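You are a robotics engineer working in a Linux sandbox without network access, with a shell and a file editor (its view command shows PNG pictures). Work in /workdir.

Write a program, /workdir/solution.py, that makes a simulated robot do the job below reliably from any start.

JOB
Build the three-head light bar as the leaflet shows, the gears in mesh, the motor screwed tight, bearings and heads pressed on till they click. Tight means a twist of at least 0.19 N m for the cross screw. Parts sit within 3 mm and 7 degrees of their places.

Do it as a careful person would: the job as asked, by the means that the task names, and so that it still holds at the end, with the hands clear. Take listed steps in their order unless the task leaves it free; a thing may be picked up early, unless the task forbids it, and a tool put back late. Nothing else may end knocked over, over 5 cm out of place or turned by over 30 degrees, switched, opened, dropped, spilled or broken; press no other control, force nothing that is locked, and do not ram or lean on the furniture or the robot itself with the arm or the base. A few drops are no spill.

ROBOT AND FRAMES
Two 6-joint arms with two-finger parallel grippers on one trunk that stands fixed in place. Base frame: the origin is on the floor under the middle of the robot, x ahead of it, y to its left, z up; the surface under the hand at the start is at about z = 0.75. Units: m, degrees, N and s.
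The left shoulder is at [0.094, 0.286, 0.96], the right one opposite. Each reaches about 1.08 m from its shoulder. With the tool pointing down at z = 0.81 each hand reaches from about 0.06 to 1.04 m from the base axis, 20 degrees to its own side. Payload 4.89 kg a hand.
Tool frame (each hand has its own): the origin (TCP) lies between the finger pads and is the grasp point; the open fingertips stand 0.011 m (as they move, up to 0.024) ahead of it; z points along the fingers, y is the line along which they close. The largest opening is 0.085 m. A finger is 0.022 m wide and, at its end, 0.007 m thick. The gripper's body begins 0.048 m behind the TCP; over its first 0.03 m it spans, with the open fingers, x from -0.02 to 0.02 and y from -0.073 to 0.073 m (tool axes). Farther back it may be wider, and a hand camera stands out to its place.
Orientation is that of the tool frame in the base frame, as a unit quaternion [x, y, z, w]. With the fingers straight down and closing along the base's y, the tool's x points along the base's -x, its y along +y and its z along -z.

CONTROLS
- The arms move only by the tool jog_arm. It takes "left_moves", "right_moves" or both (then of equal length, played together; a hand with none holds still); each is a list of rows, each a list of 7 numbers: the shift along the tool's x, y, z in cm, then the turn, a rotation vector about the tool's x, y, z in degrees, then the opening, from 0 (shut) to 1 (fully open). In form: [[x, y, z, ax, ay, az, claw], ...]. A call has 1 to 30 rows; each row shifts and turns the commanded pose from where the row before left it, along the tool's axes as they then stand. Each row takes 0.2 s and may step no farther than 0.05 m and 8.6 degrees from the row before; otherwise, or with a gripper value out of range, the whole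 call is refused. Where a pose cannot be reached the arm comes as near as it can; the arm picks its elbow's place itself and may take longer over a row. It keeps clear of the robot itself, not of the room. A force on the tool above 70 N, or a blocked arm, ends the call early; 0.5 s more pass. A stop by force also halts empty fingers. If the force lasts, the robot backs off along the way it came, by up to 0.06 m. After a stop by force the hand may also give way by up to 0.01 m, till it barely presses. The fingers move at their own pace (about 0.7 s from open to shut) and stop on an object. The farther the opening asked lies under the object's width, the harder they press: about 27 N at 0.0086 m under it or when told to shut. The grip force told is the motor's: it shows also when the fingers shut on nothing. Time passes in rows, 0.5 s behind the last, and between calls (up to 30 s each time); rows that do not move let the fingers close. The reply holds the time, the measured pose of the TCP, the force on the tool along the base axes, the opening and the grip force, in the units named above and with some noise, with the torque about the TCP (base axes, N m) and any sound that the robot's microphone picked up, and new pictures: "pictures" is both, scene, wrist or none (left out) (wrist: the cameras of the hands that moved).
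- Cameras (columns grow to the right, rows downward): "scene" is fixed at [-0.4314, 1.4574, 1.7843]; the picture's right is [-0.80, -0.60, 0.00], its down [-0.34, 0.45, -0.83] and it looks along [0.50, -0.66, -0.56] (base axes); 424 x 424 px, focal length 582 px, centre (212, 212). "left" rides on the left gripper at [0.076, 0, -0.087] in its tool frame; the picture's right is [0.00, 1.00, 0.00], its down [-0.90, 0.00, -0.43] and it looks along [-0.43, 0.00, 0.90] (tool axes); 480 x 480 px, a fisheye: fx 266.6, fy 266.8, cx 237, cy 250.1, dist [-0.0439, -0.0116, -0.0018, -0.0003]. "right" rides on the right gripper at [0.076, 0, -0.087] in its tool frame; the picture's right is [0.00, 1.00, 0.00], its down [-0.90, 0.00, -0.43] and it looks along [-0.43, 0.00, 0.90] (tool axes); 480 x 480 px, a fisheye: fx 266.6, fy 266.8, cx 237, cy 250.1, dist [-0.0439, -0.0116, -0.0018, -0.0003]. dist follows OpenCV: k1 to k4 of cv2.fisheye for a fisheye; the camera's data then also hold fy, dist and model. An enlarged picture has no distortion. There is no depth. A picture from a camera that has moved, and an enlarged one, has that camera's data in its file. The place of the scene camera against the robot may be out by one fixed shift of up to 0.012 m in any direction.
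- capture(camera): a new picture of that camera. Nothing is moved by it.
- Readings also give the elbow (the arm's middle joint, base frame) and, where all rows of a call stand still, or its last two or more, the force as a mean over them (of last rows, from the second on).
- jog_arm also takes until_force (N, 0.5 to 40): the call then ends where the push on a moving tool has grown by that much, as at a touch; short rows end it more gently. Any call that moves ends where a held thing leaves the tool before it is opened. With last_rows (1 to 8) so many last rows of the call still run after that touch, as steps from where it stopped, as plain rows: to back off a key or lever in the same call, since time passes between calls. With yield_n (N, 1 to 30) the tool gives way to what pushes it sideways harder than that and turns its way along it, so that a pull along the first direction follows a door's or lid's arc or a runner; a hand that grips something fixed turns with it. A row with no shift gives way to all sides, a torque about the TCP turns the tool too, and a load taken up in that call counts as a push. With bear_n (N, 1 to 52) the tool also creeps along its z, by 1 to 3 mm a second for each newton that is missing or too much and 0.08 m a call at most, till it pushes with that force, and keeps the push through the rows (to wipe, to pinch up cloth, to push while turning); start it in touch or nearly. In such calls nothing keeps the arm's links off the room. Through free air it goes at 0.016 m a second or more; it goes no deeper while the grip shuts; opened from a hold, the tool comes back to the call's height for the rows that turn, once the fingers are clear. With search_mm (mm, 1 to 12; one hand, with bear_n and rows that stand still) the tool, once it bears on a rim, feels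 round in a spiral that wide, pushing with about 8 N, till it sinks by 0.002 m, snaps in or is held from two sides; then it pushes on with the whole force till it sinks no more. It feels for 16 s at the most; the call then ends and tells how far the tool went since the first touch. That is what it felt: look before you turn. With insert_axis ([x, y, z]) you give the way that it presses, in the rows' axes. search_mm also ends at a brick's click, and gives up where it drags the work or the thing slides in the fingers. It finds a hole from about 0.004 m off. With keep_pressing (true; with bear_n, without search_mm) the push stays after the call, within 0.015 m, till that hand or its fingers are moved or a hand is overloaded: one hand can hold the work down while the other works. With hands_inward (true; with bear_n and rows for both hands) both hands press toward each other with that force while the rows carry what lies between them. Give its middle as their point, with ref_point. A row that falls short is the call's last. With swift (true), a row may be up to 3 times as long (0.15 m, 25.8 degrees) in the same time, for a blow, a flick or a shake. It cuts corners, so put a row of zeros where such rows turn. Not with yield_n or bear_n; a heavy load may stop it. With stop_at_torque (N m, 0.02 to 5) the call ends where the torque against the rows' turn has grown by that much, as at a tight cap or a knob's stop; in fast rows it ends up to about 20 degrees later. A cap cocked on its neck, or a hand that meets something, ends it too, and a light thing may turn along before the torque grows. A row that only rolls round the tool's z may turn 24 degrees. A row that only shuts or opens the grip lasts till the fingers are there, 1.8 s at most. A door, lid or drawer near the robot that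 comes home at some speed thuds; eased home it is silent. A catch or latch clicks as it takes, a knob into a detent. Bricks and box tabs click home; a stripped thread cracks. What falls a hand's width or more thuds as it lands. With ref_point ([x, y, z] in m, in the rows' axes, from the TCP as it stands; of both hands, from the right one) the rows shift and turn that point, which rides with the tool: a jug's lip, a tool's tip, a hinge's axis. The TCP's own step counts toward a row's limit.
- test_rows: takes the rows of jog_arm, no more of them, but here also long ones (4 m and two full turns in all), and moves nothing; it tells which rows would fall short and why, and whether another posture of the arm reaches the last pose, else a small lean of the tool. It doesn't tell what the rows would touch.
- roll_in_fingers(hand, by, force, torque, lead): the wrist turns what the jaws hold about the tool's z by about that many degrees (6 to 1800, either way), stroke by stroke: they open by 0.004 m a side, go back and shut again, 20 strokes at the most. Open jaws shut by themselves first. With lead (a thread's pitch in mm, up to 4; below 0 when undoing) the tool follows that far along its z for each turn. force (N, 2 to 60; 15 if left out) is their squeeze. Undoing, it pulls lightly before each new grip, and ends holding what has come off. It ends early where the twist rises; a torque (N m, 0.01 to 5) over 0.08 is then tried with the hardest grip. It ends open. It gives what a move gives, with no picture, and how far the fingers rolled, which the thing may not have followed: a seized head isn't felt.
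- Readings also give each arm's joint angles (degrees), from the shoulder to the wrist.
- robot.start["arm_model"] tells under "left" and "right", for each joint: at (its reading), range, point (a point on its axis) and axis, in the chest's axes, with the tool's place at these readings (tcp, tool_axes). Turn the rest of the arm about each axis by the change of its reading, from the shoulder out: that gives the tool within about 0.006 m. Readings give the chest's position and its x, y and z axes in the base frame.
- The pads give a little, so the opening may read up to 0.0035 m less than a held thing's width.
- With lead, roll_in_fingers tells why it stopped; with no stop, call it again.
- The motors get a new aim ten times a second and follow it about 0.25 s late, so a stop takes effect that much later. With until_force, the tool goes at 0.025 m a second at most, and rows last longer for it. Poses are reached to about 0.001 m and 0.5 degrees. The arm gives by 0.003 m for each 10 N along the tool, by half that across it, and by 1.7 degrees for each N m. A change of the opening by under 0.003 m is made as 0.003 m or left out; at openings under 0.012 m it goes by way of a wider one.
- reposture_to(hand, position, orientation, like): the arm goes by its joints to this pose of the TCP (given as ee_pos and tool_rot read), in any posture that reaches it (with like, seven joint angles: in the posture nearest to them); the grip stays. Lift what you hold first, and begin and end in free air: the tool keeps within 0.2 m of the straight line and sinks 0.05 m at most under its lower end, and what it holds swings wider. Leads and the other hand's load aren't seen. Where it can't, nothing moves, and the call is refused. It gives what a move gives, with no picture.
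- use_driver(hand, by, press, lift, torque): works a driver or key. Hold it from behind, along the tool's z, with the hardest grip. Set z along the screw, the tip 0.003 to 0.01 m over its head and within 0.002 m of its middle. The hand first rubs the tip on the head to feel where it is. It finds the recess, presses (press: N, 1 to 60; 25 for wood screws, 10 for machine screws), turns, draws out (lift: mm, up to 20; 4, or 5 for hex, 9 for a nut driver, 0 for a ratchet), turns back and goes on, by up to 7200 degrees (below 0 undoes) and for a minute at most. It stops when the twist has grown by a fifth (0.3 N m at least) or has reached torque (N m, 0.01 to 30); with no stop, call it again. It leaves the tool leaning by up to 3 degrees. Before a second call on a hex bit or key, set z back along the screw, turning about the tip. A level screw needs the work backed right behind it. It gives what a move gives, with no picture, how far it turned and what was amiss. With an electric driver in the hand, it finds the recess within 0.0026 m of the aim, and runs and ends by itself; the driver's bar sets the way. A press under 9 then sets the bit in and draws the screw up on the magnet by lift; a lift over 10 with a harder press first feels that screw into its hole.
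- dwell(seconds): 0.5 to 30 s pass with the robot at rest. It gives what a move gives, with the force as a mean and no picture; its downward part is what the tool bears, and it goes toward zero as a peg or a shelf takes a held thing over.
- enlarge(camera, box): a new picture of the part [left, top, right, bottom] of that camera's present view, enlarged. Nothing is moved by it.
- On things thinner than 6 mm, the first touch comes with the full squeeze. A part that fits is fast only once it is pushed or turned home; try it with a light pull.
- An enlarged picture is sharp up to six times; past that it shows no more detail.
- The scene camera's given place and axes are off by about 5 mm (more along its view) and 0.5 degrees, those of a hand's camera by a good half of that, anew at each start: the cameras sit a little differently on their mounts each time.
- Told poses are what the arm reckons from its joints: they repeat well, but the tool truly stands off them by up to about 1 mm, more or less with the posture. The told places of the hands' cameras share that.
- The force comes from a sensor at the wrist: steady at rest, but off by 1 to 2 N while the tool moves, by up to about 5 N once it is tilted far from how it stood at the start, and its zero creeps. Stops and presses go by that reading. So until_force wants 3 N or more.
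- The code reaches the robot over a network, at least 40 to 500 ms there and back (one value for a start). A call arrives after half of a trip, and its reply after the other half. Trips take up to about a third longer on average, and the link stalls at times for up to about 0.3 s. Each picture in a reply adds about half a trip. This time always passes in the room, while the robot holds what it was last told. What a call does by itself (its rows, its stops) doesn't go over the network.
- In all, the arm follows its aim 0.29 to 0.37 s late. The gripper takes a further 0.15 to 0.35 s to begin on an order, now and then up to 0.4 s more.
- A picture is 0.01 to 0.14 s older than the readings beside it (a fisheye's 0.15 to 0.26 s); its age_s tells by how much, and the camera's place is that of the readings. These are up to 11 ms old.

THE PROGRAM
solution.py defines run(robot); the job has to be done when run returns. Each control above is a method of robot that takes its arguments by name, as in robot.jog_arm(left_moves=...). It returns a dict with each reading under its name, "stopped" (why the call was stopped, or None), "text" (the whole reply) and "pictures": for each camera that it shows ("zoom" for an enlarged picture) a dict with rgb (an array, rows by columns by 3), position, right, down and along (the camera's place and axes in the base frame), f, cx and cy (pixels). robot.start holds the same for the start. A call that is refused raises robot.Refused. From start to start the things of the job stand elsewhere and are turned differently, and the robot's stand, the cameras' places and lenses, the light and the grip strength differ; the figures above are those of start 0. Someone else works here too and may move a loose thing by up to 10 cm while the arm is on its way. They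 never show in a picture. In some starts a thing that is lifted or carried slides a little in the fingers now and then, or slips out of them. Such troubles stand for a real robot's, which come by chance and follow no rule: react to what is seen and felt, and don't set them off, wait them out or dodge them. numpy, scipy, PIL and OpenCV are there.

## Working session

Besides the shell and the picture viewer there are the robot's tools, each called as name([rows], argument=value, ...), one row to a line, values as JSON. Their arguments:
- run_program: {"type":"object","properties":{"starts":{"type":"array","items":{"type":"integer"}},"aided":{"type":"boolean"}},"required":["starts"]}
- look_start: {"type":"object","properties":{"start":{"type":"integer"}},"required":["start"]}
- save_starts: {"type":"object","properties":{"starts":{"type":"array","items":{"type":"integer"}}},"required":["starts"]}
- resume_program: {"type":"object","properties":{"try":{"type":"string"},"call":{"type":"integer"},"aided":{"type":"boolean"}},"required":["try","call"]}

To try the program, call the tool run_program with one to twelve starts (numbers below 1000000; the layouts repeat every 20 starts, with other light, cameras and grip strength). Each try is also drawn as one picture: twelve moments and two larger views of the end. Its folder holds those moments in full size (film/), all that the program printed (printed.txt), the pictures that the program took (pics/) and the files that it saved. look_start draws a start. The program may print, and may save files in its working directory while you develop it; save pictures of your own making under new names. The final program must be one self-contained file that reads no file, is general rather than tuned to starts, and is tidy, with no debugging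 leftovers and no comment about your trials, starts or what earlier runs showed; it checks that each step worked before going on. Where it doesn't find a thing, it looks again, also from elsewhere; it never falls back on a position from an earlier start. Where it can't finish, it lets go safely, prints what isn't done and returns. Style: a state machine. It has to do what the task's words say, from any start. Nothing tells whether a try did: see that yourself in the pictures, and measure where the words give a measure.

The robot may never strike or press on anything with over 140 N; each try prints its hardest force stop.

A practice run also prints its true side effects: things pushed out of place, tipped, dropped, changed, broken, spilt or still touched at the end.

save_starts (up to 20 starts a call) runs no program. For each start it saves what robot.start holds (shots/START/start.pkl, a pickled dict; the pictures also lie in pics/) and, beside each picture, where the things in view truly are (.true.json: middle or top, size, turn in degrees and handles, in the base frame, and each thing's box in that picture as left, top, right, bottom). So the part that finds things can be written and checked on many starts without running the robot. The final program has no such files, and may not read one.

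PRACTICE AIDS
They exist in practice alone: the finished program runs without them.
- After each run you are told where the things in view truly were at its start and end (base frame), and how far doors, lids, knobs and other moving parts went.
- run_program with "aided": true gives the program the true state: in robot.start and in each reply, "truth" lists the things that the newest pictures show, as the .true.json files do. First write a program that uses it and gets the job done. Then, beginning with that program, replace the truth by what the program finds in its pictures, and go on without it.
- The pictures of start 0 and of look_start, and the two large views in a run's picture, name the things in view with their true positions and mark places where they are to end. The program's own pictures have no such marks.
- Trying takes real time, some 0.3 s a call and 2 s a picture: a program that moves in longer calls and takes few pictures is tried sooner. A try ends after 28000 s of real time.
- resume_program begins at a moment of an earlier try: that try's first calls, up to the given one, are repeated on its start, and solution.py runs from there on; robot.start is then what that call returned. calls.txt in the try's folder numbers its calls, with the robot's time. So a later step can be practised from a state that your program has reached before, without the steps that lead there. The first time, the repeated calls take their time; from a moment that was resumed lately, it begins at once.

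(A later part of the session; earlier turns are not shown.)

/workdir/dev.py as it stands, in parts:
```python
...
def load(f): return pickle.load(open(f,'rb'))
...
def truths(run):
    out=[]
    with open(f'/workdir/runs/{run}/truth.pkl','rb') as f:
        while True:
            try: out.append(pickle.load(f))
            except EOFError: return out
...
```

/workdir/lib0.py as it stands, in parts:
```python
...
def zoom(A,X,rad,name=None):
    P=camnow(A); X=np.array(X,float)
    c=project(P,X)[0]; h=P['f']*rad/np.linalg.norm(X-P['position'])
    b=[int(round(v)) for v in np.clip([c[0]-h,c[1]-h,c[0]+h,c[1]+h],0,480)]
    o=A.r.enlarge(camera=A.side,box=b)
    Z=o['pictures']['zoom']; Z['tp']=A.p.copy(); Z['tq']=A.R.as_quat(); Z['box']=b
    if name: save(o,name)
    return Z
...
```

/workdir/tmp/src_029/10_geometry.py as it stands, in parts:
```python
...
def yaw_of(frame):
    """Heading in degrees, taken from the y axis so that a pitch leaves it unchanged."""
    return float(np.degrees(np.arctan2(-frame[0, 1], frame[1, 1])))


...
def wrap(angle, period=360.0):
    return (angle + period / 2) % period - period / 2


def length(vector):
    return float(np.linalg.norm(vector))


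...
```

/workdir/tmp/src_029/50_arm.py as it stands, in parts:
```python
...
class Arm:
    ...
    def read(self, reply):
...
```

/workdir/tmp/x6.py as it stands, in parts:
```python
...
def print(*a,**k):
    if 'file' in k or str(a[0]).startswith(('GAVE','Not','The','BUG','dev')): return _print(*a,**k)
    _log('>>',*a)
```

View /workdir/runs/029_start67/film.png

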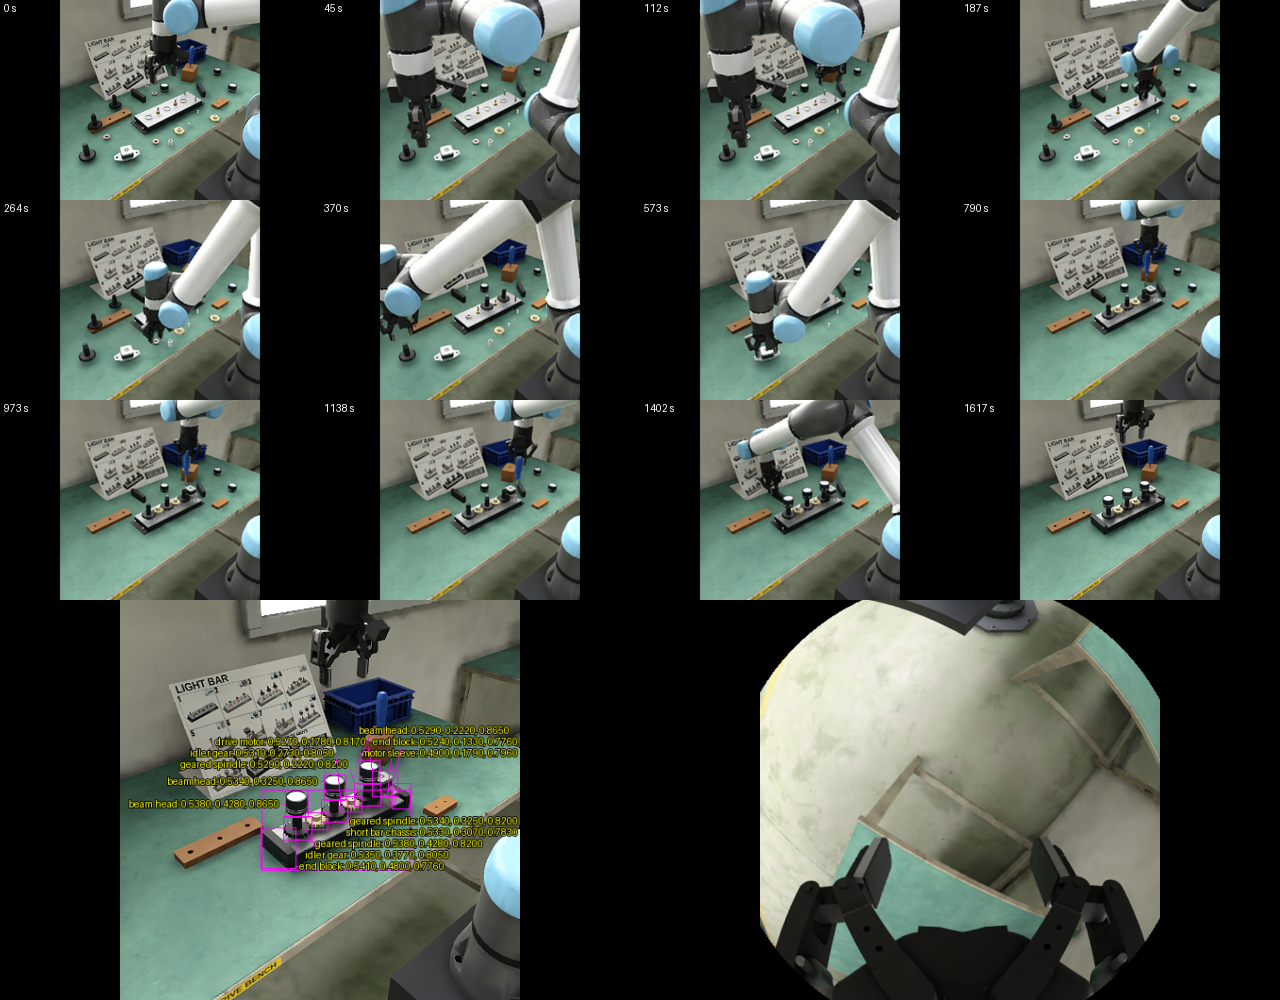

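run_program(starts=[71,53,54,55,56,57,58,59])

```text
start 71: the program ran to its end; ended at 1433 s after 672 calls; force stops 0; side effects: none; picture: runs/030_start71/film.png
truly, at the start (base frame, m): short bar chassis middle [0.545, 0.05, 0.783], turned -90.0 degrees; geared spindle middle [0.504, 0.322, 0.785], turned 158.0 degrees; geared spindle middle [0.503, 0.46, 0.785], turned 102.0 degrees; geared spindle middle [0.631, 0.293, 0.791], turned -52.0 degrees; idler gear middle [0.656, 0.098, 0.76], turned -71.0 degrees; motor sleeve middle [0.456, 0.002, 0.763], turned -105.0 degrees; end block middle [0.725, 0.069, 0.768], turned -173.0 degrees; idler gear middle [0.43, 0.095, 0.76], turned 83.0 degrees; motor sleeve middle [0.44, -0.21, 0.763], turned -4.0 degrees; end block middle [0.664, -0.092, 0.768], turned -152.0 degrees; drive motor middle [0.379, 0.188, 0.772], turned -161.0 degrees; ball bearing middle [0.791, 0.365, 0.756], turned -13.0 degrees; beam head middle [0.574, -0.329, 0.77], turned -171.0 degrees; ball bearing middle [0.739, 0.204, 0.756], turned -102.0 degrees; beam head middle [0.505, -0.242, 0.77], turned 65.0 degrees; ball bearing middle [0.778, 0.287, 0.756], turned -12.0 degrees
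truly, at the end (base frame, m): short bar chassis middle [0.545, 0.05, 0.783], turned -90.0 degrees; geared spindle middle [0.545, -0.071, 0.82], turned -140.0 degrees; geared spindle middle [0.545, 0.136, 0.82], turned 106.0 degrees; geared spindle middle [0.545, 0.033, 0.82], turned -57.0 degrees; idler gear middle [0.546, 0.084, 0.805], turned -30.0 degrees; end block middle [0.545, 0.224, 0.776], turned 90.0 degrees; idler gear middle [0.545, -0.019, 0.805], turned 50.0 degrees; motor sleeve middle [0.508, 0.18, 0.796], turned -65.0 degrees; end block middle [0.545, -0.123, 0.776], turned -90.0 degrees; drive motor middle [0.545, 0.18, 0.817], turned 90.0 degrees; beam head middle [0.545, -0.071, 0.865], turned -171.0 degrees; beam head middle [0.545, 0.136, 0.865], turned 15.0 degrees; beam head middle [0.545, 0.033, 0.865], turned 165.0 degrees; cross screw middle [0.582, 0.18, 0.809], turned 23.0 degrees; cross screw middle [0.508, 0.18, 0.809], turned -146.0 degrees; cross screwdriver middle [0.698, -0.235, 0.851], turned 65.0 degrees
done: bearing 1 (it clicked)
done: bearing 2 (it clicked)
done: bearing 3 (it clicked)
done: spindle 1 
done: spindle 2 
done: spindle 3 
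done: idler 1 
done: idler 2 
done: sleeve 1 
done: sleeve 2 
done: motor 1 
done: screw 1 
done: screw 2 
done: screw 1 tight (0.68 N m)
done: screw 2 tight (0.72 N m)
done: driver back in its stand 
done: head 1 (it clicked)
done: head 2 (it clicked)
done: head 3 (it clicked)
done: end block 1 
done: end block 2 
The light bar is built.

start 53: the program ran to its end; ended at 1518 s after 700 calls; force stops 0; side effects: none; picture: runs/030_start53/film.png
truly, at the start (base frame, m): short bar chassis middle [0.462, 0.119, 0.783], turned -91.0 degrees; geared spindle middle [0.726, 0.563, 0.785], turned 70.0 degrees; geared spindle middle [0.534, 0.397, 0.785], turned -93.0 degrees; geared spindle middle [0.588, 0.653, 0.785], turned -32.0 degrees; idler gear middle [0.346, 0.244, 0.76], turned 83.0 degrees; motor sleeve middle [0.344, 0.356, 0.763], turned -1.0 degrees; end block middle [0.633, 0.28, 0.768], turned 144.0 degrees; idler gear middle [0.402, 0.546, 0.76], turned -7.0 degrees; motor sleeve middle [0.643, 0.009, 0.763], turned 69.0 degrees; end block middle [0.593, 0.149, 0.768], turned 14.0 degrees; drive motor middle [0.335, 0.506, 0.772], turned 177.0 degrees; ball bearing middle [0.682, 0.475, 0.756], turned -80.0 degrees; beam head middle [0.385, -0.222, 0.77], turned -166.0 degrees; ball bearing middle [0.397, 0.61, 0.756], turned -118.0 degrees; beam head middle [0.436, -0.126, 0.77], turned 126.0 degrees; ball bearing middle [0.537, 0.471, 0.756], turned -170.0 degrees
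truly, at the end (base frame, m): short bar chassis middle [0.462, 0.119, 0.783], turned -91.0 degrees; geared spindle middle [0.462, 0.101, 0.82], turned 72.0 degrees; geared spindle middle [0.46, -0.003, 0.82], turned -92.0 degrees; geared spindle middle [0.464, 0.204, 0.82], turned -43.0 degrees; idler gear middle [0.463, 0.153, 0.805], turned 169.0 degrees; motor sleeve middle [0.428, 0.249, 0.796], turned -81.0 degrees; end block middle [0.466, 0.292, 0.776], turned 89.0 degrees; idler gear middle [0.461, 0.049, 0.805], turned -12.0 degrees; motor sleeve middle [0.502, 0.247, 0.796], turned 69.0 degrees; end block middle [0.459, -0.055, 0.776], turned 89.0 degrees; drive motor middle [0.465, 0.248, 0.817], turned 88.0 degrees; beam head middle [0.462, 0.101, 0.865], turned -167.0 degrees; beam head middle [0.46, -0.003, 0.865], turned 125.0 degrees; beam head middle [0.464, 0.204, 0.865], turned -4.0 degrees; cross screw middle [0.502, 0.248, 0.809], turned -40.0 degrees; cross screw middle [0.428, 0.249, 0.809], turned 73.0 degrees
done: bearing 1 (it clicked)
done: bearing 2 (it clicked)
done: bearing 3 (it clicked)
done: spindle 1 
done: spindle 2 
done: spindle 3 
done: idler 1 
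done: idler 2 
done: sleeve 1 
done: sleeve 2 
done: motor 1 
done: screw 1 
done: screw 2 
done: screw 1 tight (0.78 N m)
tighten: the screw is not tight yet
done: screw 2 tight (0.87 N m)
done: driver back in its stand 
done: head 1 (it clicked)
done: head 2 (it clicked)
done: head 3 (it clicked)
done: end block 1 
done: end block 2 
The light bar is built.

start 54: the program ran to its end; ended at 1353 s after 668 calls; force stops 0; side effects: none; picture: runs/030_start54/film.png
truly, at the start (base frame, m): short bar chassis middle [0.545, 0.2, 0.783], turned -90.0 degrees; geared spindle middle [0.45, 0.682, 0.785], turned 59.0 degrees; geared spindle middle [0.758, 0.431, 0.785], turned -89.0 degrees; geared spindle middle [0.66, 0.428, 0.791], turned -40.0 degrees; idler gear middle [0.363, 0.362, 0.76], turned -81.0 degrees; motor sleeve middle [0.462, 0.276, 0.763], turned 9.0 degrees; end block middle [0.69, 0.243, 0.768], turned 121.0 degrees; idler gear middle [0.442, 0.343, 0.76], turned 27.0 degrees; motor sleeve middle [0.445, -0.168, 0.763], turned -40.0 degrees; end block middle [0.684, 0.31, 0.768], turned -90.0 degrees; drive motor middle [0.506, 0.548, 0.772], turned 86.0 degrees; ball bearing middle [0.417, 0.51, 0.756], turned -59.0 degrees; beam head middle [0.572, -0.18, 0.77], turned 33.0 degrees; ball bearing middle [0.73, 0.624, 0.756], turned -94.0 degrees; beam head middle [0.428, -0.106, 0.77], turned -144.0 degrees; ball bearing middle [0.485, 0.468, 0.756], turned -126.0 degrees
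truly, at the end (base frame, m): short bar chassis middle [0.545, 0.2, 0.783], turned -90.0 degrees; geared spindle middle [0.545, 0.079, 0.82], turned 57.0 degrees; geared spindle middle [0.545, 0.182, 0.82], turned -90.0 degrees; geared spindle middle [0.545, 0.286, 0.82], turned -41.0 degrees; idler gear middle [0.545, 0.234, 0.805], turned -170.0 degrees; motor sleeve middle [0.582, 0.33, 0.796], turned 10.0 degrees; end block middle [0.545, 0.374, 0.776], turned 90.0 degrees; idler gear middle [0.545, 0.131, 0.805], turned 30.0 degrees; motor sleeve middle [0.508, 0.329, 0.796], turned 50.0 degrees; end block middle [0.545, 0.027, 0.776], turned 90.0 degrees; drive motor middle [0.545, 0.329, 0.817], turned -90.0 degrees; beam head middle [0.545, 0.182, 0.865], turned 33.0 degrees; beam head middle [0.545, 0.286, 0.865], turned -134.0 degrees; beam head middle [0.545, 0.079, 0.865], turned 163.0 degrees; cross screw middle [0.582, 0.33, 0.809], turned -67.0 degrees; cross screw middle [0.508, 0.33, 0.809], turned -30.0 degrees
done: bearing 1 (it clicked)
done: bearing 2 (it clicked)
done: bearing 3 (it clicked)
done: spindle 1 
done: spindle 2 
done: spindle 3 
done: idler 1 
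done: idler 2 
done: sleeve 1 
done: sleeve 2 
done: motor 1 
done: screw 1 
done: screw 2 
done: screw 1 tight (0.64 N m)
done: screw 2 tight (0.70 N m)
done: driver back in its stand 
done: head 1 (it clicked)
done: head 2 (it clicked)
done: head 3 (it clicked)
done: end block 1 
done: end block 2 
The light bar is built.

start 55: the program ran to its end; ended at 2358 s after 959 calls; force stops 0; side effects: none; picture: runs/030_start55/film.png
truly, at the start (base frame, m): short bar chassis middle [0.395, 0.06, 0.783], turned -90.0 degrees; geared spindle middle [0.738, 0.307, 0.785], turned -154.0 degrees; geared spindle middle [0.3, 0.461, 0.785], turned 9.0 degrees; geared spindle middle [0.642, 0.311, 0.785], turned 162.0 degrees; idler gear middle [0.236, 0.187, 0.76], turned 175.0 degrees; motor sleeve middle [0.276, 0.043, 0.763], turned 139.0 degrees; end block middle [0.558, 0.178, 0.768], turned 147.0 degrees; idler gear middle [0.291, 0.109, 0.76], turned -90.0 degrees; motor sleeve middle [0.245, -0.025, 0.763], turned 155.0 degrees; end block middle [0.378, -0.203, 0.768], turned -78.0 degrees; drive motor middle [0.27, 0.34, 0.772], turned 32.0 degrees; ball bearing middle [0.423, 0.379, 0.756], turned 46.0 degrees; beam head middle [0.262, -0.236, 0.77], turned 55.0 degrees; ball bearing middle [0.424, 0.464, 0.756], turned -115.0 degrees; beam head middle [0.413, -0.334, 0.77], turned 5.0 degrees; ball bearing middle [0.299, 0.207, 0.756], turned -4.0 degrees
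truly, at the end (base frame, m): short bar chassis middle [0.395, 0.06, 0.783], turned -90.0 degrees; geared spindle middle [0.395, 0.145, 0.82], turned 155.0 degrees; geared spindle middle [0.395, -0.061, 0.82], turned 74.0 degrees; geared spindle middle [0.395, 0.042, 0.82], turned 156.0 degrees; idler gear middle [0.395, 0.093, 0.805], turned -150.0 degrees; motor sleeve middle [0.357, 0.189, 0.796], turned 89.0 degrees; end block middle [0.394, 0.233, 0.776], turned 90.0 degrees; idler gear middle [0.395, -0.01, 0.805], turned -130.0 degrees; motor sleeve middle [0.431, 0.189, 0.796], turned 113.0 degrees; end block middle [0.395, -0.114, 0.776], turned -90.0 degrees; drive motor middle [0.395, 0.189, 0.817], turned -90.0 degrees; beam head middle [0.395, -0.061, 0.865], turned 114.0 degrees; beam head middle [0.395, 0.145, 0.865], turned 35.0 degrees; beam head middle [0.395, 0.042, 0.865], turned 120.0 degrees; cross screw middle [0.358, 0.189, 0.809], turned -114.0 degrees; cross screw middle [0.432, 0.189, 0.809], turned 80.0 degrees
align: the left arm stopped: stopped in row 4 (left hand): the held thing left the tool; the commanded pose is now the measured one
done: bearing 1 (it clicked)
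done: bearing 2 (it clicked)
align: the right arm stopped: stopped in row 6 (right hand): the held thing left the tool; the commanded pose is now the measured one
done: bearing 3 (it clicked)
done: spindle 1 
done: spindle 2 
done: spindle 3 
done: idler 1 
done: idler 2 
done: sleeve 1 
fetch: the fingers missed the sleeve
done: sleeve 2 
done: motor 1 
done: screw 1 
done: screw 2 
done: screw 1 tight (0.77 N m)
done: screw 2 tight (0.76 N m)
done: driver back in its stand 
done: head 1 (it clicked)
done: head 2 (it clicked)
set_down: the right arm stopped: stopped in row 10 (right hand): the held thing left the tool; the commanded pose is now the measured one
done: head 3 (it clicked)
align: the left arm stopped: stopped in row 1 (left hand): the held thing left the tool; the commanded pose is now the measured one
done: end block 1 
done: end block 2 
The light bar is built.

start 56: the program ran to its end; ended at 1460 s after 685 calls; force stops 0; side effects: none; picture: runs/030_start56/film.png
truly, at the start (base frame, m): short bar chassis middle [0.445, 0.15, 0.783], turned -90.0 degrees; geared spindle middle [0.589, 0.615, 0.785], turned 160.0 degrees; geared spindle middle [0.68, 0.504, 0.785], turned 103.0 degrees; geared spindle middle [0.56, 0.378, 0.791], turned -40.0 degrees; idler gear middle [0.32, 0.071, 0.76], turned 170.0 degrees; motor sleeve middle [0.296, 0.13, 0.763], turned -52.0 degrees; end block middle [0.581, 0.219, 0.768], turned 158.0 degrees; idler gear middle [0.315, 0.237, 0.76], turned -10.0 degrees; motor sleeve middle [0.381, 0.382, 0.763], turned 162.0 degrees; end block middle [0.635, 0.093, 0.768], turned -125.0 degrees; drive motor middle [0.283, 0.423, 0.772], turned 170.0 degrees; ball bearing middle [0.432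, 0.466, 0.756], turned 137.0 degrees; beam head middle [0.39, -0.217, 0.77], turned -161.0 degrees; ball bearing middle [0.661, 0.193, 0.756], turned 20.0 degrees; beam head middle [0.305, -0.18, 0.77], turned 111.0 degrees; ball bearing middle [0.645, 0.4, 0.756], turned 170.0 degrees
truly, at the end (base frame, m): short bar chassis middle [0.445, 0.15, 0.783], turned -90.0 degrees; geared spindle middle [0.445, 0.028, 0.82], turned 156.0 degrees; geared spindle middle [0.445, 0.132, 0.82], turned 107.0 degrees; geared spindle middle [0.445, 0.235, 0.82], turned -42.0 degrees; idler gear middle [0.445, 0.081, 0.805], turned 170.0 degrees; motor sleeve middle [0.408, 0.28, 0.796], turned 40.0 degrees; end block middle [0.445, -0.023, 0.776], turned 90.0 degrees; idler gear middle [0.445, 0.184, 0.805], turned -90.0 degrees; motor sleeve middle [0.482, 0.28, 0.796], turned 162.0 degrees; end block middle [0.445, 0.324, 0.776], turned -90.0 degrees; drive motor middle [0.446, 0.279, 0.817], turned 90.0 degrees; beam head middle [0.445, 0.132, 0.865], turned -161.0 degrees; beam head middle [0.445, 0.028, 0.865], turned 111.0 degrees; beam head middle [0.445, 0.235, 0.865], turned -98.0 degrees; cross screw middle [0.482, 0.279, 0.809], turned 17.0 degrees; cross screw middle [0.408, 0.28, 0.809], turned 126.0 degrees
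done: bearing 1 (it clicked)
done: bearing 2 (it clicked)
done: bearing 3 (it clicked)
done: spindle 1 
done: spindle 2 
done: spindle 3 
done: idler 1 
done: idler 2 
done: sleeve 1 
done: sleeve 2 
done: motor 1 
done: screw 1 
done: screw 2 
done: screw 1 tight (0.67 N m)
done: screw 2 tight (0.66 N m)
done: driver back in its stand 
done: head 1 (it clicked)
done: head 2 (it clicked)
done: head 3 (it clicked)
done: end block 1 
done: end block 2 
The light bar is built.

start 57: the program ran to its end; ended at 1688 s after 760 calls; force stops 0; side effects: none; picture: runs/030_start57/film.png
truly, at the start (base frame, m): short bar chassis middle [0.432, 0.214, 0.783], turned -95.0 degrees; geared spindle middle [0.345, 0.683, 0.785], turned -177.0 degrees; geared spindle middle [0.66, 0.505, 0.785], turned -171.0 degrees; geared spindle middle [0.56, 0.428, 0.791], turned -40.0 degrees; idler gear middle [0.313, 0.271, 0.76], turned 94.0 degrees; motor sleeve middle [0.3, -0.072, 0.763], turned -11.0 degrees; end block middle [0.533, 0.26, 0.768], turned -5.0 degrees; idler gear middle [0.413, -0.067, 0.76], turned -95.0 degrees; motor sleeve middle [0.323, 0.374, 0.763], turned 14.0 degrees; end block middle [0.64, 0.264, 0.768], turned 167.0 degrees; drive motor middle [0.309, 0.459, 0.772], turned -97.0 degrees; ball bearing middle [0.622, 0.624, 0.756], turned 147.0 degrees; beam head middle [0.557, 0.161, 0.77], turned 4.0 degrees; ball bearing middle [0.341, 0.529, 0.756], turned -117.0 degrees; beam head middle [0.365, -0.173, 0.77], turned 164.0 degrees; ball bearing middle [0.431, 0.55, 0.756], turned -96.0 degrees
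truly, at the end (base frame, m): short bar chassis middle [0.433, 0.213, 0.783], turned -95.0 degrees; geared spindle middle [0.422, 0.092, 0.82], turned 117.0 degrees; geared spindle middle [0.441, 0.299, 0.82], turned -176.0 degrees; geared spindle middle [0.431, 0.196, 0.82], turned -46.0 degrees; idler gear middle [0.426, 0.144, 0.805], turned 105.0 degrees; motor sleeve middle [0.407, 0.345, 0.796], turned -114.0 degrees; end block middle [0.417, 0.04, 0.776], turned 85.0 degrees; idler gear middle [0.436, 0.247, 0.805], turned -15.0 degrees; motor sleeve middle [0.481, 0.339, 0.796], turned 17.0 degrees; end block middle [0.448, 0.386, 0.776], turned -95.0 degrees; drive motor middle [0.445, 0.342, 0.817], turned 85.0 degrees; beam head middle [0.441, 0.299, 0.865], turned -131.0 degrees; beam head middle [0.422, 0.092, 0.865], turned 169.0 degrees; beam head middle [0.431, 0.196, 0.865], turned 20.0 degrees; cross screw middle [0.481, 0.339, 0.809], turned 145.0 degrees; cross screw middle [0.408, 0.346, 0.809], turned -49.0 degrees
done: bearing 1 (it clicked)
done: bearing 2 (it clicked)
done: bearing 3 (it clicked)
done: spindle 1 
done: spindle 2 
align: the spindle does not sit in the fingers as it should
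align: the spindle does not sit in the fingers as it should
done: spindle 3 
done: idler 1 
done: idler 2 
done: sleeve 1 
done: sleeve 2 
done: motor 1 
done: screw 1 
done: screw 2 
done: screw 1 tight (0.75 N m)
tighten: the screw is not tight yet
done: screw 2 tight (0.69 N m)
done: driver back in its stand 
done: head 1 (it clicked)
done: head 2 (it clicked)
done: head 3 (it clicked)
done: end block 1 
done: end block 2 
The light bar is built.

start 58: the program ran to its end; ended at 1279 s after 669 calls; force stops 0; side effects: none; picture: runs/030_start58/film.png
truly, at the start (base frame, m): short bar chassis middle [0.488, 0.122, 0.783], turned -90.0 degrees; geared spindle middle [0.506, 0.372, 0.785], turned 175.0 degrees; geared spindle middle [0.601, 0.453, 0.791], turned -57.0 degrees; geared spindle middle [0.697, 0.281, 0.785], turned 12.0 degrees; idler gear middle [0.386, 0.342, 0.76], turned 105.0 degrees; motor sleeve middle [0.383, 0.423, 0.763], turned -26.0 degrees; end block middle [0.582, 0.259, 0.768], turned 168.0 degrees; idler gear middle [0.347, 0.075, 0.76], turned -55.0 degrees; motor sleeve middle [0.576, 0.062, 0.763], turned 120.0 degrees; end block middle [0.424, -0.185, 0.768], turned 3.0 degrees; drive motor middle [0.579, 0.629, 0.772], turned 112.0 degrees; ball bearing middle [0.331, 0.271, 0.756], turned 136.0 degrees; beam head middle [0.698, -0.242, 0.77], turned 142.0 degrees; ball bearing middle [0.708, 0.538, 0.756], turned 80.0 degrees; beam head middle [0.7, 0.134, 0.77], turned -107.0 degrees; ball bearing middle [0.416, 0.495, 0.756], turned 140.0 degrees
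truly, at the end (base frame, m): short bar chassis middle [0.489, 0.122, 0.783], turned -90.0 degrees; geared spindle middle [0.489, 0.001, 0.82], turned -171.0 degrees; geared spindle middle [0.488, 0.208, 0.82], turned -57.0 degrees; geared spindle middle [0.489, 0.104, 0.82], turned 8.0 degrees; idler gear middle [0.489, 0.156, 0.805], turned -170.0 degrees; motor sleeve middle [0.525, 0.252, 0.796], turned -25.0 degrees; end block middle [0.488, 0.296, 0.776], turned 90.0 degrees; idler gear middle [0.489, 0.052, 0.805], turned -50.0 degrees; motor sleeve middle [0.452, 0.252, 0.796], turned 31.0 degrees; end block middle [0.489, -0.051, 0.776], turned 90.0 degrees; drive motor middle [0.488, 0.251, 0.817], turned 90.0 degrees; beam head middle [0.489, 0.001, 0.865], turned -157.0 degrees; beam head middle [0.489, 0.104, 0.865], turned -106.0 degrees; beam head middle [0.488, 0.208, 0.865], turned -17.0 degrees; cross screw middle [0.451, 0.252, 0.809], turned -27.0 degrees; cross screw middle [0.525, 0.252, 0.809], turned -173.0 degrees
done: bearing 1 (it clicked)
done: bearing 2 (it clicked)
done: bearing 3 (it clicked)
done: spindle 1 
done: spindle 2 
done: spindle 3 
done: idler 1 
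done: idler 2 
done: sleeve 1 
done: sleeve 2 
done: motor 1 
done: screw 1 
done: screw 2 
done: screw 1 tight (0.61 N m)
done: screw 2 tight (0.73 N m)
done: driver back in its stand 
done: head 1 (it clicked)
done: head 2 (it clicked)
done: head 3 (it clicked)
done: end block 1 
done: end block 2 
The light bar is built.

start 59: the program ran to its end; ended at 1579 s after 675 calls; force stops 0; side effects: none; picture: runs/030_start59/film.png
truly, at the start (base frame, m): short bar chassis middle [0.553, 0.015, 0.783], turned -88.0 degrees; geared spindle middle [0.624, 0.539, 0.785], turned -118.0 degrees; geared spindle middle [0.788, 0.358, 0.785], turned 44.0 degrees; geared spindle middle [0.562, 0.296, 0.785], turned 80.0 degrees; idler gear middle [0.467, 0.444, 0.76], turned -5.0 degrees; motor sleeve middle [0.372, -0.047, 0.763], turned -175.0 degrees; end block middle [0.685, 0.174, 0.768], turned 137.0 degrees; idler gear middle [0.438, 0.311, 0.76], turned -5.0 degrees; motor sleeve middle [0.633, -0.224, 0.763], turned -60.0 degrees; end block middle [0.713, 0.072, 0.768], turned -69.0 degrees; drive motor middle [0.395, 0.176, 0.772], turned -163.0 degrees; ball bearing middle [0.409, 0.401, 0.756], turned -7.0 degrees; beam head middle [0.609, -0.285, 0.77], turned -179.0 degrees; ball bearing middle [0.539, 0.4, 0.756], turned -109.0 degrees; beam head middle [0.721, -0.064, 0.77], turned -69.0 degrees; ball bearing middle [0.804, 0.272, 0.756], turned -22.0 degrees
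truly, at the end (base frame, m): short bar chassis middle [0.553, 0.015, 0.783], turned -88.0 degrees; geared spindle middle [0.557, -0.106, 0.82], turned -170.0 degrees; geared spindle middle [0.551, 0.1, 0.82], turned 43.0 degrees; geared spindle middle [0.554, -0.003, 0.82], turned 141.0 degrees; idler gear middle [0.555, -0.054, 0.805], turned -8.0 degrees; motor sleeve middle [0.512, 0.143, 0.796], turned -82.0 degrees; end block middle [0.548, 0.188, 0.776], turned 92.0 degrees; idler gear middle [0.553, 0.049, 0.805], turned -88.0 degrees; motor sleeve middle [0.586, 0.146, 0.796], turned -78.0 degrees; end block middle [0.559, -0.159, 0.776], turned -88.0 degrees; drive motor middle [0.549, 0.144, 0.817], turned 92.0 degrees; beam head middle [0.554, -0.003, 0.865], turned -177.0 degrees; beam head middle [0.551, 0.1, 0.865], turned -127.0 degrees; beam head middle [0.557, -0.106, 0.865], turned -1.0 degrees; cross screw middle [0.586, 0.146, 0.809], turned 9.0 degrees; cross screw middle [0.512, 0.143, 0.809], turned -24.0 degrees
done: bearing 1 (it clicked)
done: bearing 2 (it clicked)
done: bearing 3 (it clicked)
done: spindle 1 
done: spindle 2 
done: spindle 3 
done: idler 1 
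done: idler 2 
done: sleeve 1 
done: sleeve 2 
done: motor 1 
done: screw 1 
done: screw 2 
done: screw 1 tight (0.83 N m)
done: screw 2 tight (0.77 N m)
done: driver back in its stand 
done: head 1 (it clicked)
done: head 2 (it clicked)
done: head 3 (it clicked)
done: end block 1 
done: end block 2 
The light bar is built.
```

```bash
cd /workdir; cat > tmp/t70.py <<'EOF'
import numpy as np,glob,cv2
# chassis x y yaw | spindles x y yaw | idlers x y yaw | sleeves x y | blocks x y yaw | motor x y yaw | heads x y | screws x y
R={65:'484 96 -88|480 182 108,485 78 10,489 -25 27|487 27 33,483 130 -168|516 227,441 224|491 -77 92,477 270 -87|479 226 -88|480 182,489 -25,485 78|516 227,442 224',
66:'595 50 -90|595 32 155,595 -71 89,595 136 -24|595 84 10,595 -19 -150|558 180,632 180|595 224 -90,595 -123 90|595 180 -91|595 136,595 -71,595 32|558 180,632 180',
67:'533 307 87|534 325 -92,538 428 -142,529 222 6|535 377 -132,531 273 -52|490 179,563 176|524 133 87,541 480 87|527 178 88|529 222,538 428,534 325|564 176,490 179',
68:'595 250 -90|595 129 58,595 232 -107,595 335 8|595 181 150,595 284 70|558 379,632 380|595 77 -90,595 424 90|595 379 -91|595 232,595 129,595 335|632 379,558 379',
71:'545 50 -90|545 -71 -140,545 136 106,545 33 -57|546 84 -30,545 -19 50|508 180|545 224 90,545 -123 -90|545 180 90|545 -71,545 136,545 33|582 180,508 180',
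53:'462 119 -91|462 101 72,460 -3 -92,464 204 -43|463 153 169,461 49 -12|428 249,502 247|466 292 89,459 -55 89|465 248 88|462 101,460 -3,464 204|502 248,428 249',
54:'545 200 -90|545 79 57,545 182 -90,545 286 -41|545 234 -170,545 131 30|582 330,508 329|545 374 90,545 27 90|545 329 -90|545 182,545 286,545 79|582 330,508 330',
55:'395 60 -90|395 145 155,395 -61 74,395 42 156|395 93 -150,395 -10 -130|357 189,431 189|394 233 90,395 -114 -90|395 189 -90|395 -61,395 145,395 42|358 189,432 189',
56:'445 150 -90|445 28 156,445 132 107,445 235 -42|445 81 170,445 184 -90|408 280,482 280|445 -23 90,445 324 -90|446 279 90|445 132,445 28,445 235|482 279,408 280',
57:'433 213 -95|422 92 117,441 299 -176,431 196 -46|426 144 105,436 247 -15|407 345,481 339|417 40 85,448 386 -95|445 342 85|441 299,422 92,431 196|481 339,408 346',
58:'489 122 -90|489 1 -171,488 208 -57,489 104 8|489 156 -170,489 52 -50|525 252,452 252|488 296 90,489 -51 90|488 251 90|489 1,489 104,488 208|451 252,525 252',
59:'553 15 -88|557 -106 -170,551 100 43,554 -3 141|555 -54 -8,553 49 -88|512 143,586 146|548 188 92,559 -159 -88|549 144 92|554 -3,551 100,557 -106|586 146,512 143'}
S=[(-85,0),(18,0),(121,0)]; P=[(-129,37),(-129,-37)]
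K=[(S,360/22,0),([(-33.5,0),(69.5,0)],20,10),(P,0,0),([(173.5,0),(-173.5,0)],180,0),([(-129,0)],180,0),(S,0,0),(P,0,0)]
for s,t in R.items():
    g=[[list(map(float,p.split())) for p in k.split(',')] for k in t.split('|')]; x,y,a=g[0][0]; d=[];r=[]
    for (pl,per,ph),ps in zip(K,g[1:]):
        for p in ps:
            z=(p[0]-x+1j*(p[1]-y))*np.exp(-1j*np.radians(a)); d.append(min(abs(z-complex(*q)) for q in pl))
            if per: r.append(abs((p[2]-a-ph+per/2)%per-per/2))
    print(s,f'worst offset {max(d):.1f} mm, worst turn/tooth phase {max(r):.1f} deg')
a=[];b=[]
for s in R:
    d=glob.glob(f'runs/0[23][90]_start{s}')[0]
    for L,f in((a,sorted(glob.glob(d+'/pics/*zoom.png'),key=lambda f:int(f.split('/')[-1].split('_')[0]))[-1]),(b,sorted(glob.glob(d+'/film/*'))[-1])):
        im=cv2.resize(cv2.imread(f),(330,330),interpolation=cv2.INTER_AREA); cv2.putText(im,str(s),(5,22),0,.7,(0,255,255),2); L.append(im)
cv2.imwrite('tmp/a.png',np.vstack([np.hstack(L[i:i+6]) for i in(0,6) for L in(a,b)]))
EOF
python3 tmp/t70.py; cmp solution.py runs/030_start59/solution.py && cmp solution.py runs/029_start65/solution.py && echo same; grep -nEi 'open\(|pickle|truth|debug|trial run|start [0-9]|TODO' solution.py
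```

```text
65 worst offset 1.6 mm, worst turn/tooth phase 10.0 deg
66 worst offset 1.0 mm, worst turn/tooth phase 10.0 deg
67 worst offset 1.7 mm, worst turn/tooth phase 9.0 deg
68 worst offset 1.0 mm, worst turn/tooth phase 10.0 deg
71 worst offset 1.1 mm, worst turn/tooth phase 10.0 deg
53 worst offset 1.1 mm, worst turn/tooth phase 10.0 deg
54 worst offset 1.0 mm, worst turn/tooth phase 10.0 deg
55 worst offset 1.1 mm, worst turn/tooth phase 10.0 deg
56 worst offset 1.0 mm, worst turn/tooth phase 10.0 deg
57 worst offset 1.4 mm, worst turn/tooth phase 10.0 deg
58 worst offset 1.4 mm, worst turn/tooth phase 10.0 deg
59 worst offset 1.3 mm, worst turn/tooth phase 10.0 deg
same
```

View /workdir/tmp/a.png

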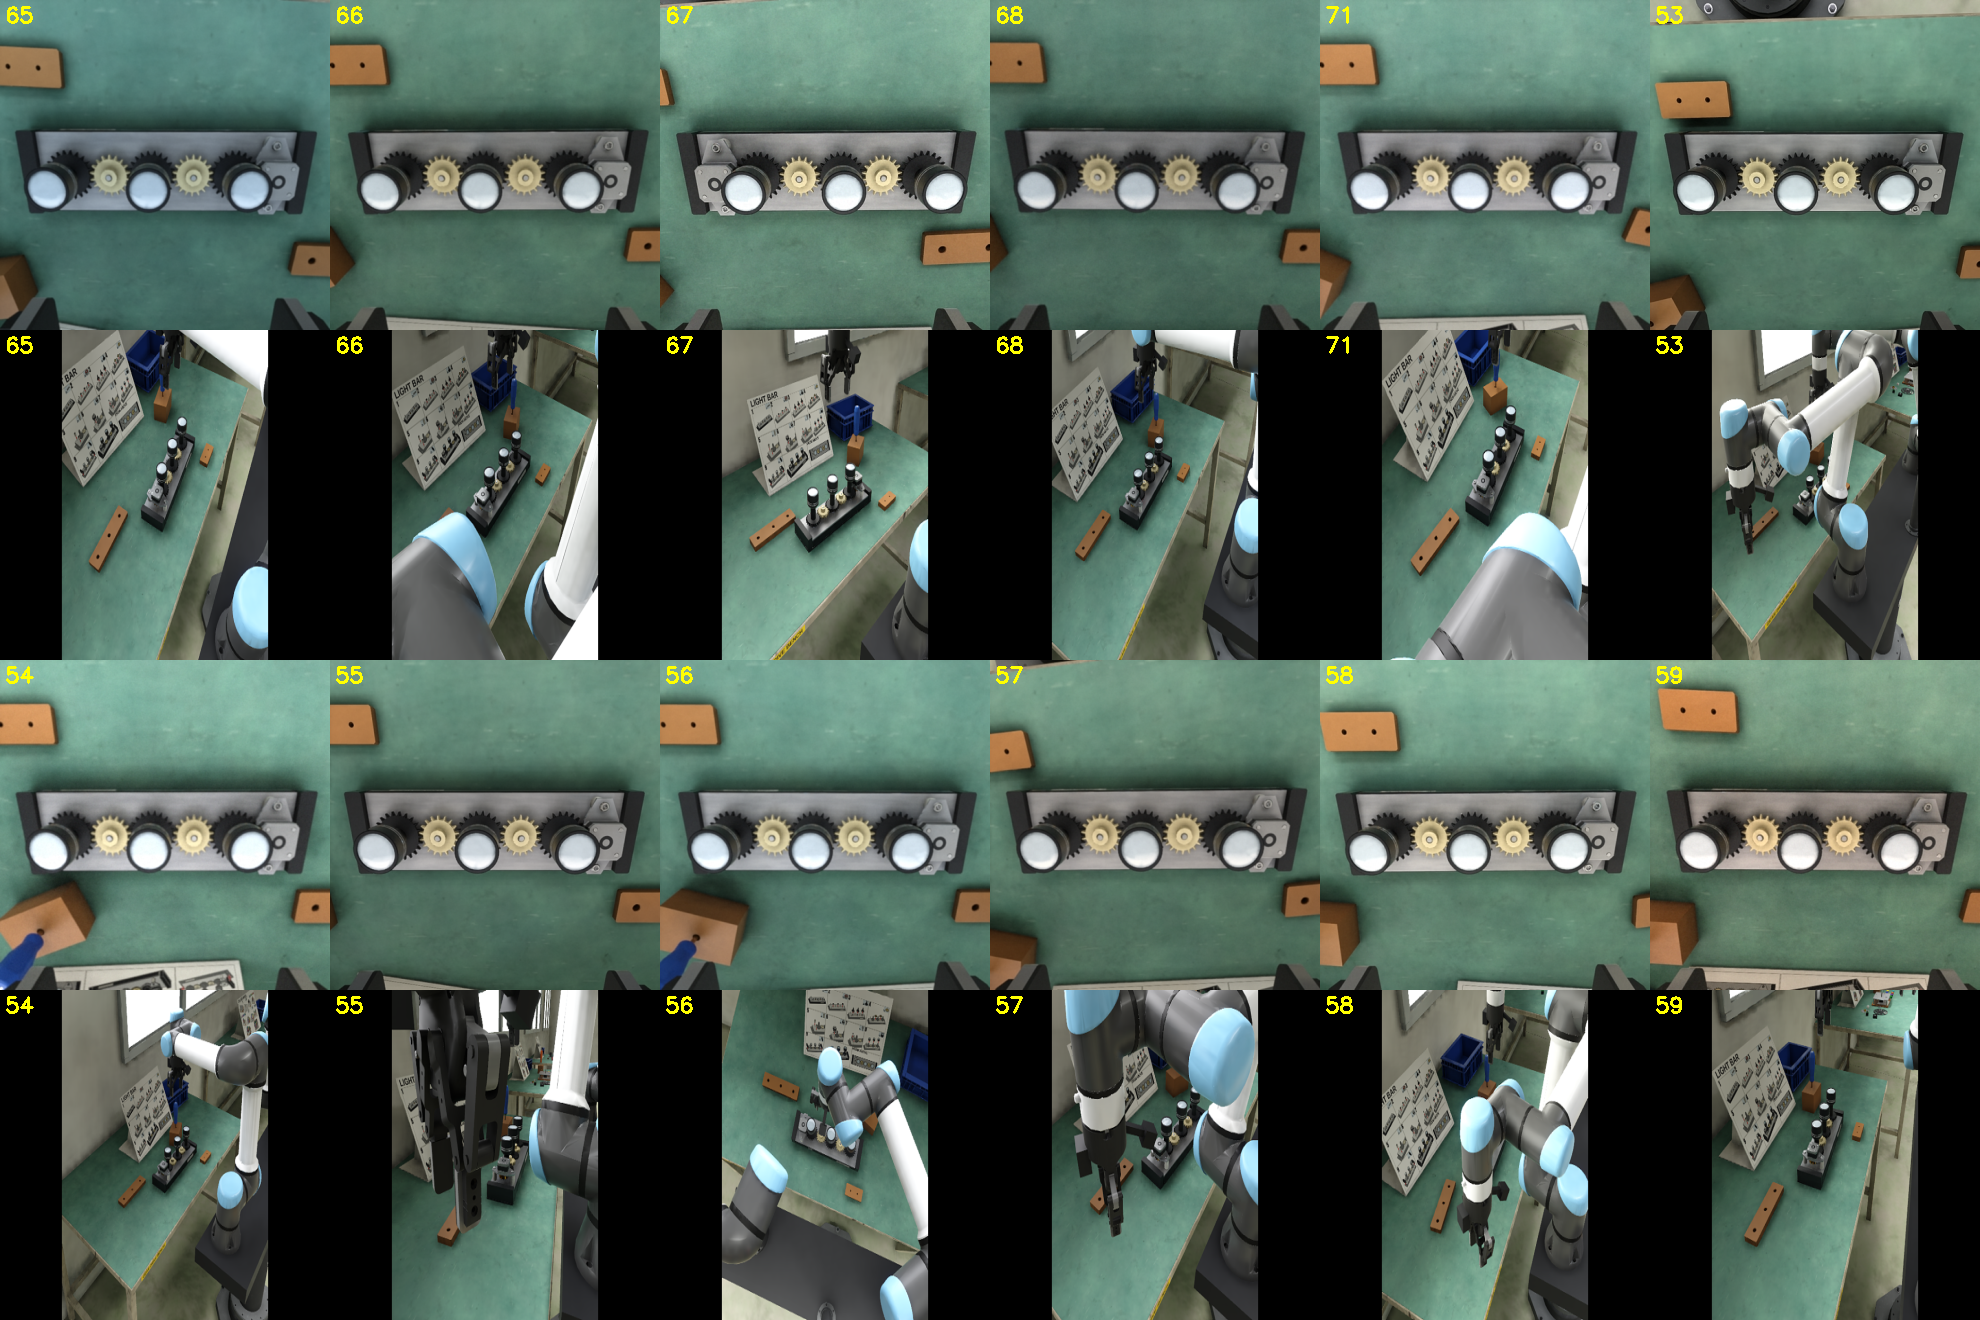

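```bash
cd /workdir && cat > tmp/t71.py <<'EOF'
src=open('tmp/t70.py').read().split('for s,t in R.items()')[0]; exec(src); RR=R; KK=K
for i,n in((0,'spindle'),(1,'idler'),(3,'block'),(4,'motor')):
    per=KK[i][1]; v=[]
    for t in RR.values():
        g=[[list(map(float,p.split())) for p in k.split(',')] for k in t.split('|')]
        v+=[abs((p[2]-g[0][0][2]+per/2)%per-per/2) for p in g[1+i]]
    print(n,'true yaw against chassis, worst',round(max(v),1))
exec(open('/workdir/dev.py').read())
for run in('028_start49','028_start50'):
    T=truths(run)[0][3]
    for k,per in(('idler',20),('spindle',360/22)):
        for f in sorted(glob.glob(f'runs/{run}/*_{k}?_fetch_fit.pkl')):
            F=load(f)['frame']; t=min(T,key=lambda x:length(np.array(x['centre'][:2])-F[:2,3]))
            print(run,t['name'],'seen tooth minus true yaw',round(wrap(yaw_of(F)-t['yaw'],per),1))
EOF
python3 tmp/t71.py; python3 - <<'EOF'
import glob,cv2,numpy as np
fs=sorted(glob.glob('/workdir/runs/030_start57/pics/*zoom.png'),key=lambda f:int(f.split('/')[-1].split('_')[0]))
L=[]
for f in fs[28:38]:
    im=cv2.resize(cv2.imread(f),(330,330)); cv2.putText(im,f.split('/')[-1][:3],(5,22),0,.7,(0,255,255),2); L.append(im)
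im=cv2.imread(fs[-1])[200:320,110:350]; L2=cv2.resize(im,(660,330),interpolation=cv2.INTER_CUBIC)
cv2.imwrite('/workdir/tmp/a.png',np.vstack([np.hstack(L[:6]),np.hstack(L[6:]+[L2])]))
EOF
```

```text
spindle true yaw against chassis, worst 1.1
idler true yaw against chassis, worst 1.0
block true yaw against chassis, worst 1.0
motor true yaw against chassis, worst 1.0
028_start49 idler gear seen tooth minus true yaw 10.0
028_start49 idler gear seen tooth minus true yaw 9.6
028_start49 geared spindle seen tooth minus true yaw -0.5
028_start49 geared spindle seen tooth minus true yaw -0.5
028_start49 geared spindle seen tooth minus true yaw 0.3
028_start50 idler gear seen tooth minus true yaw 9.6
028_start50 idler gear seen tooth minus true yaw 9.7
028_start50 geared spindle seen tooth minus true yaw -0.0
028_start50 geared spindle seen tooth minus true yaw -0.7
028_start50 geared spindle seen tooth minus true yaw -0.6
```

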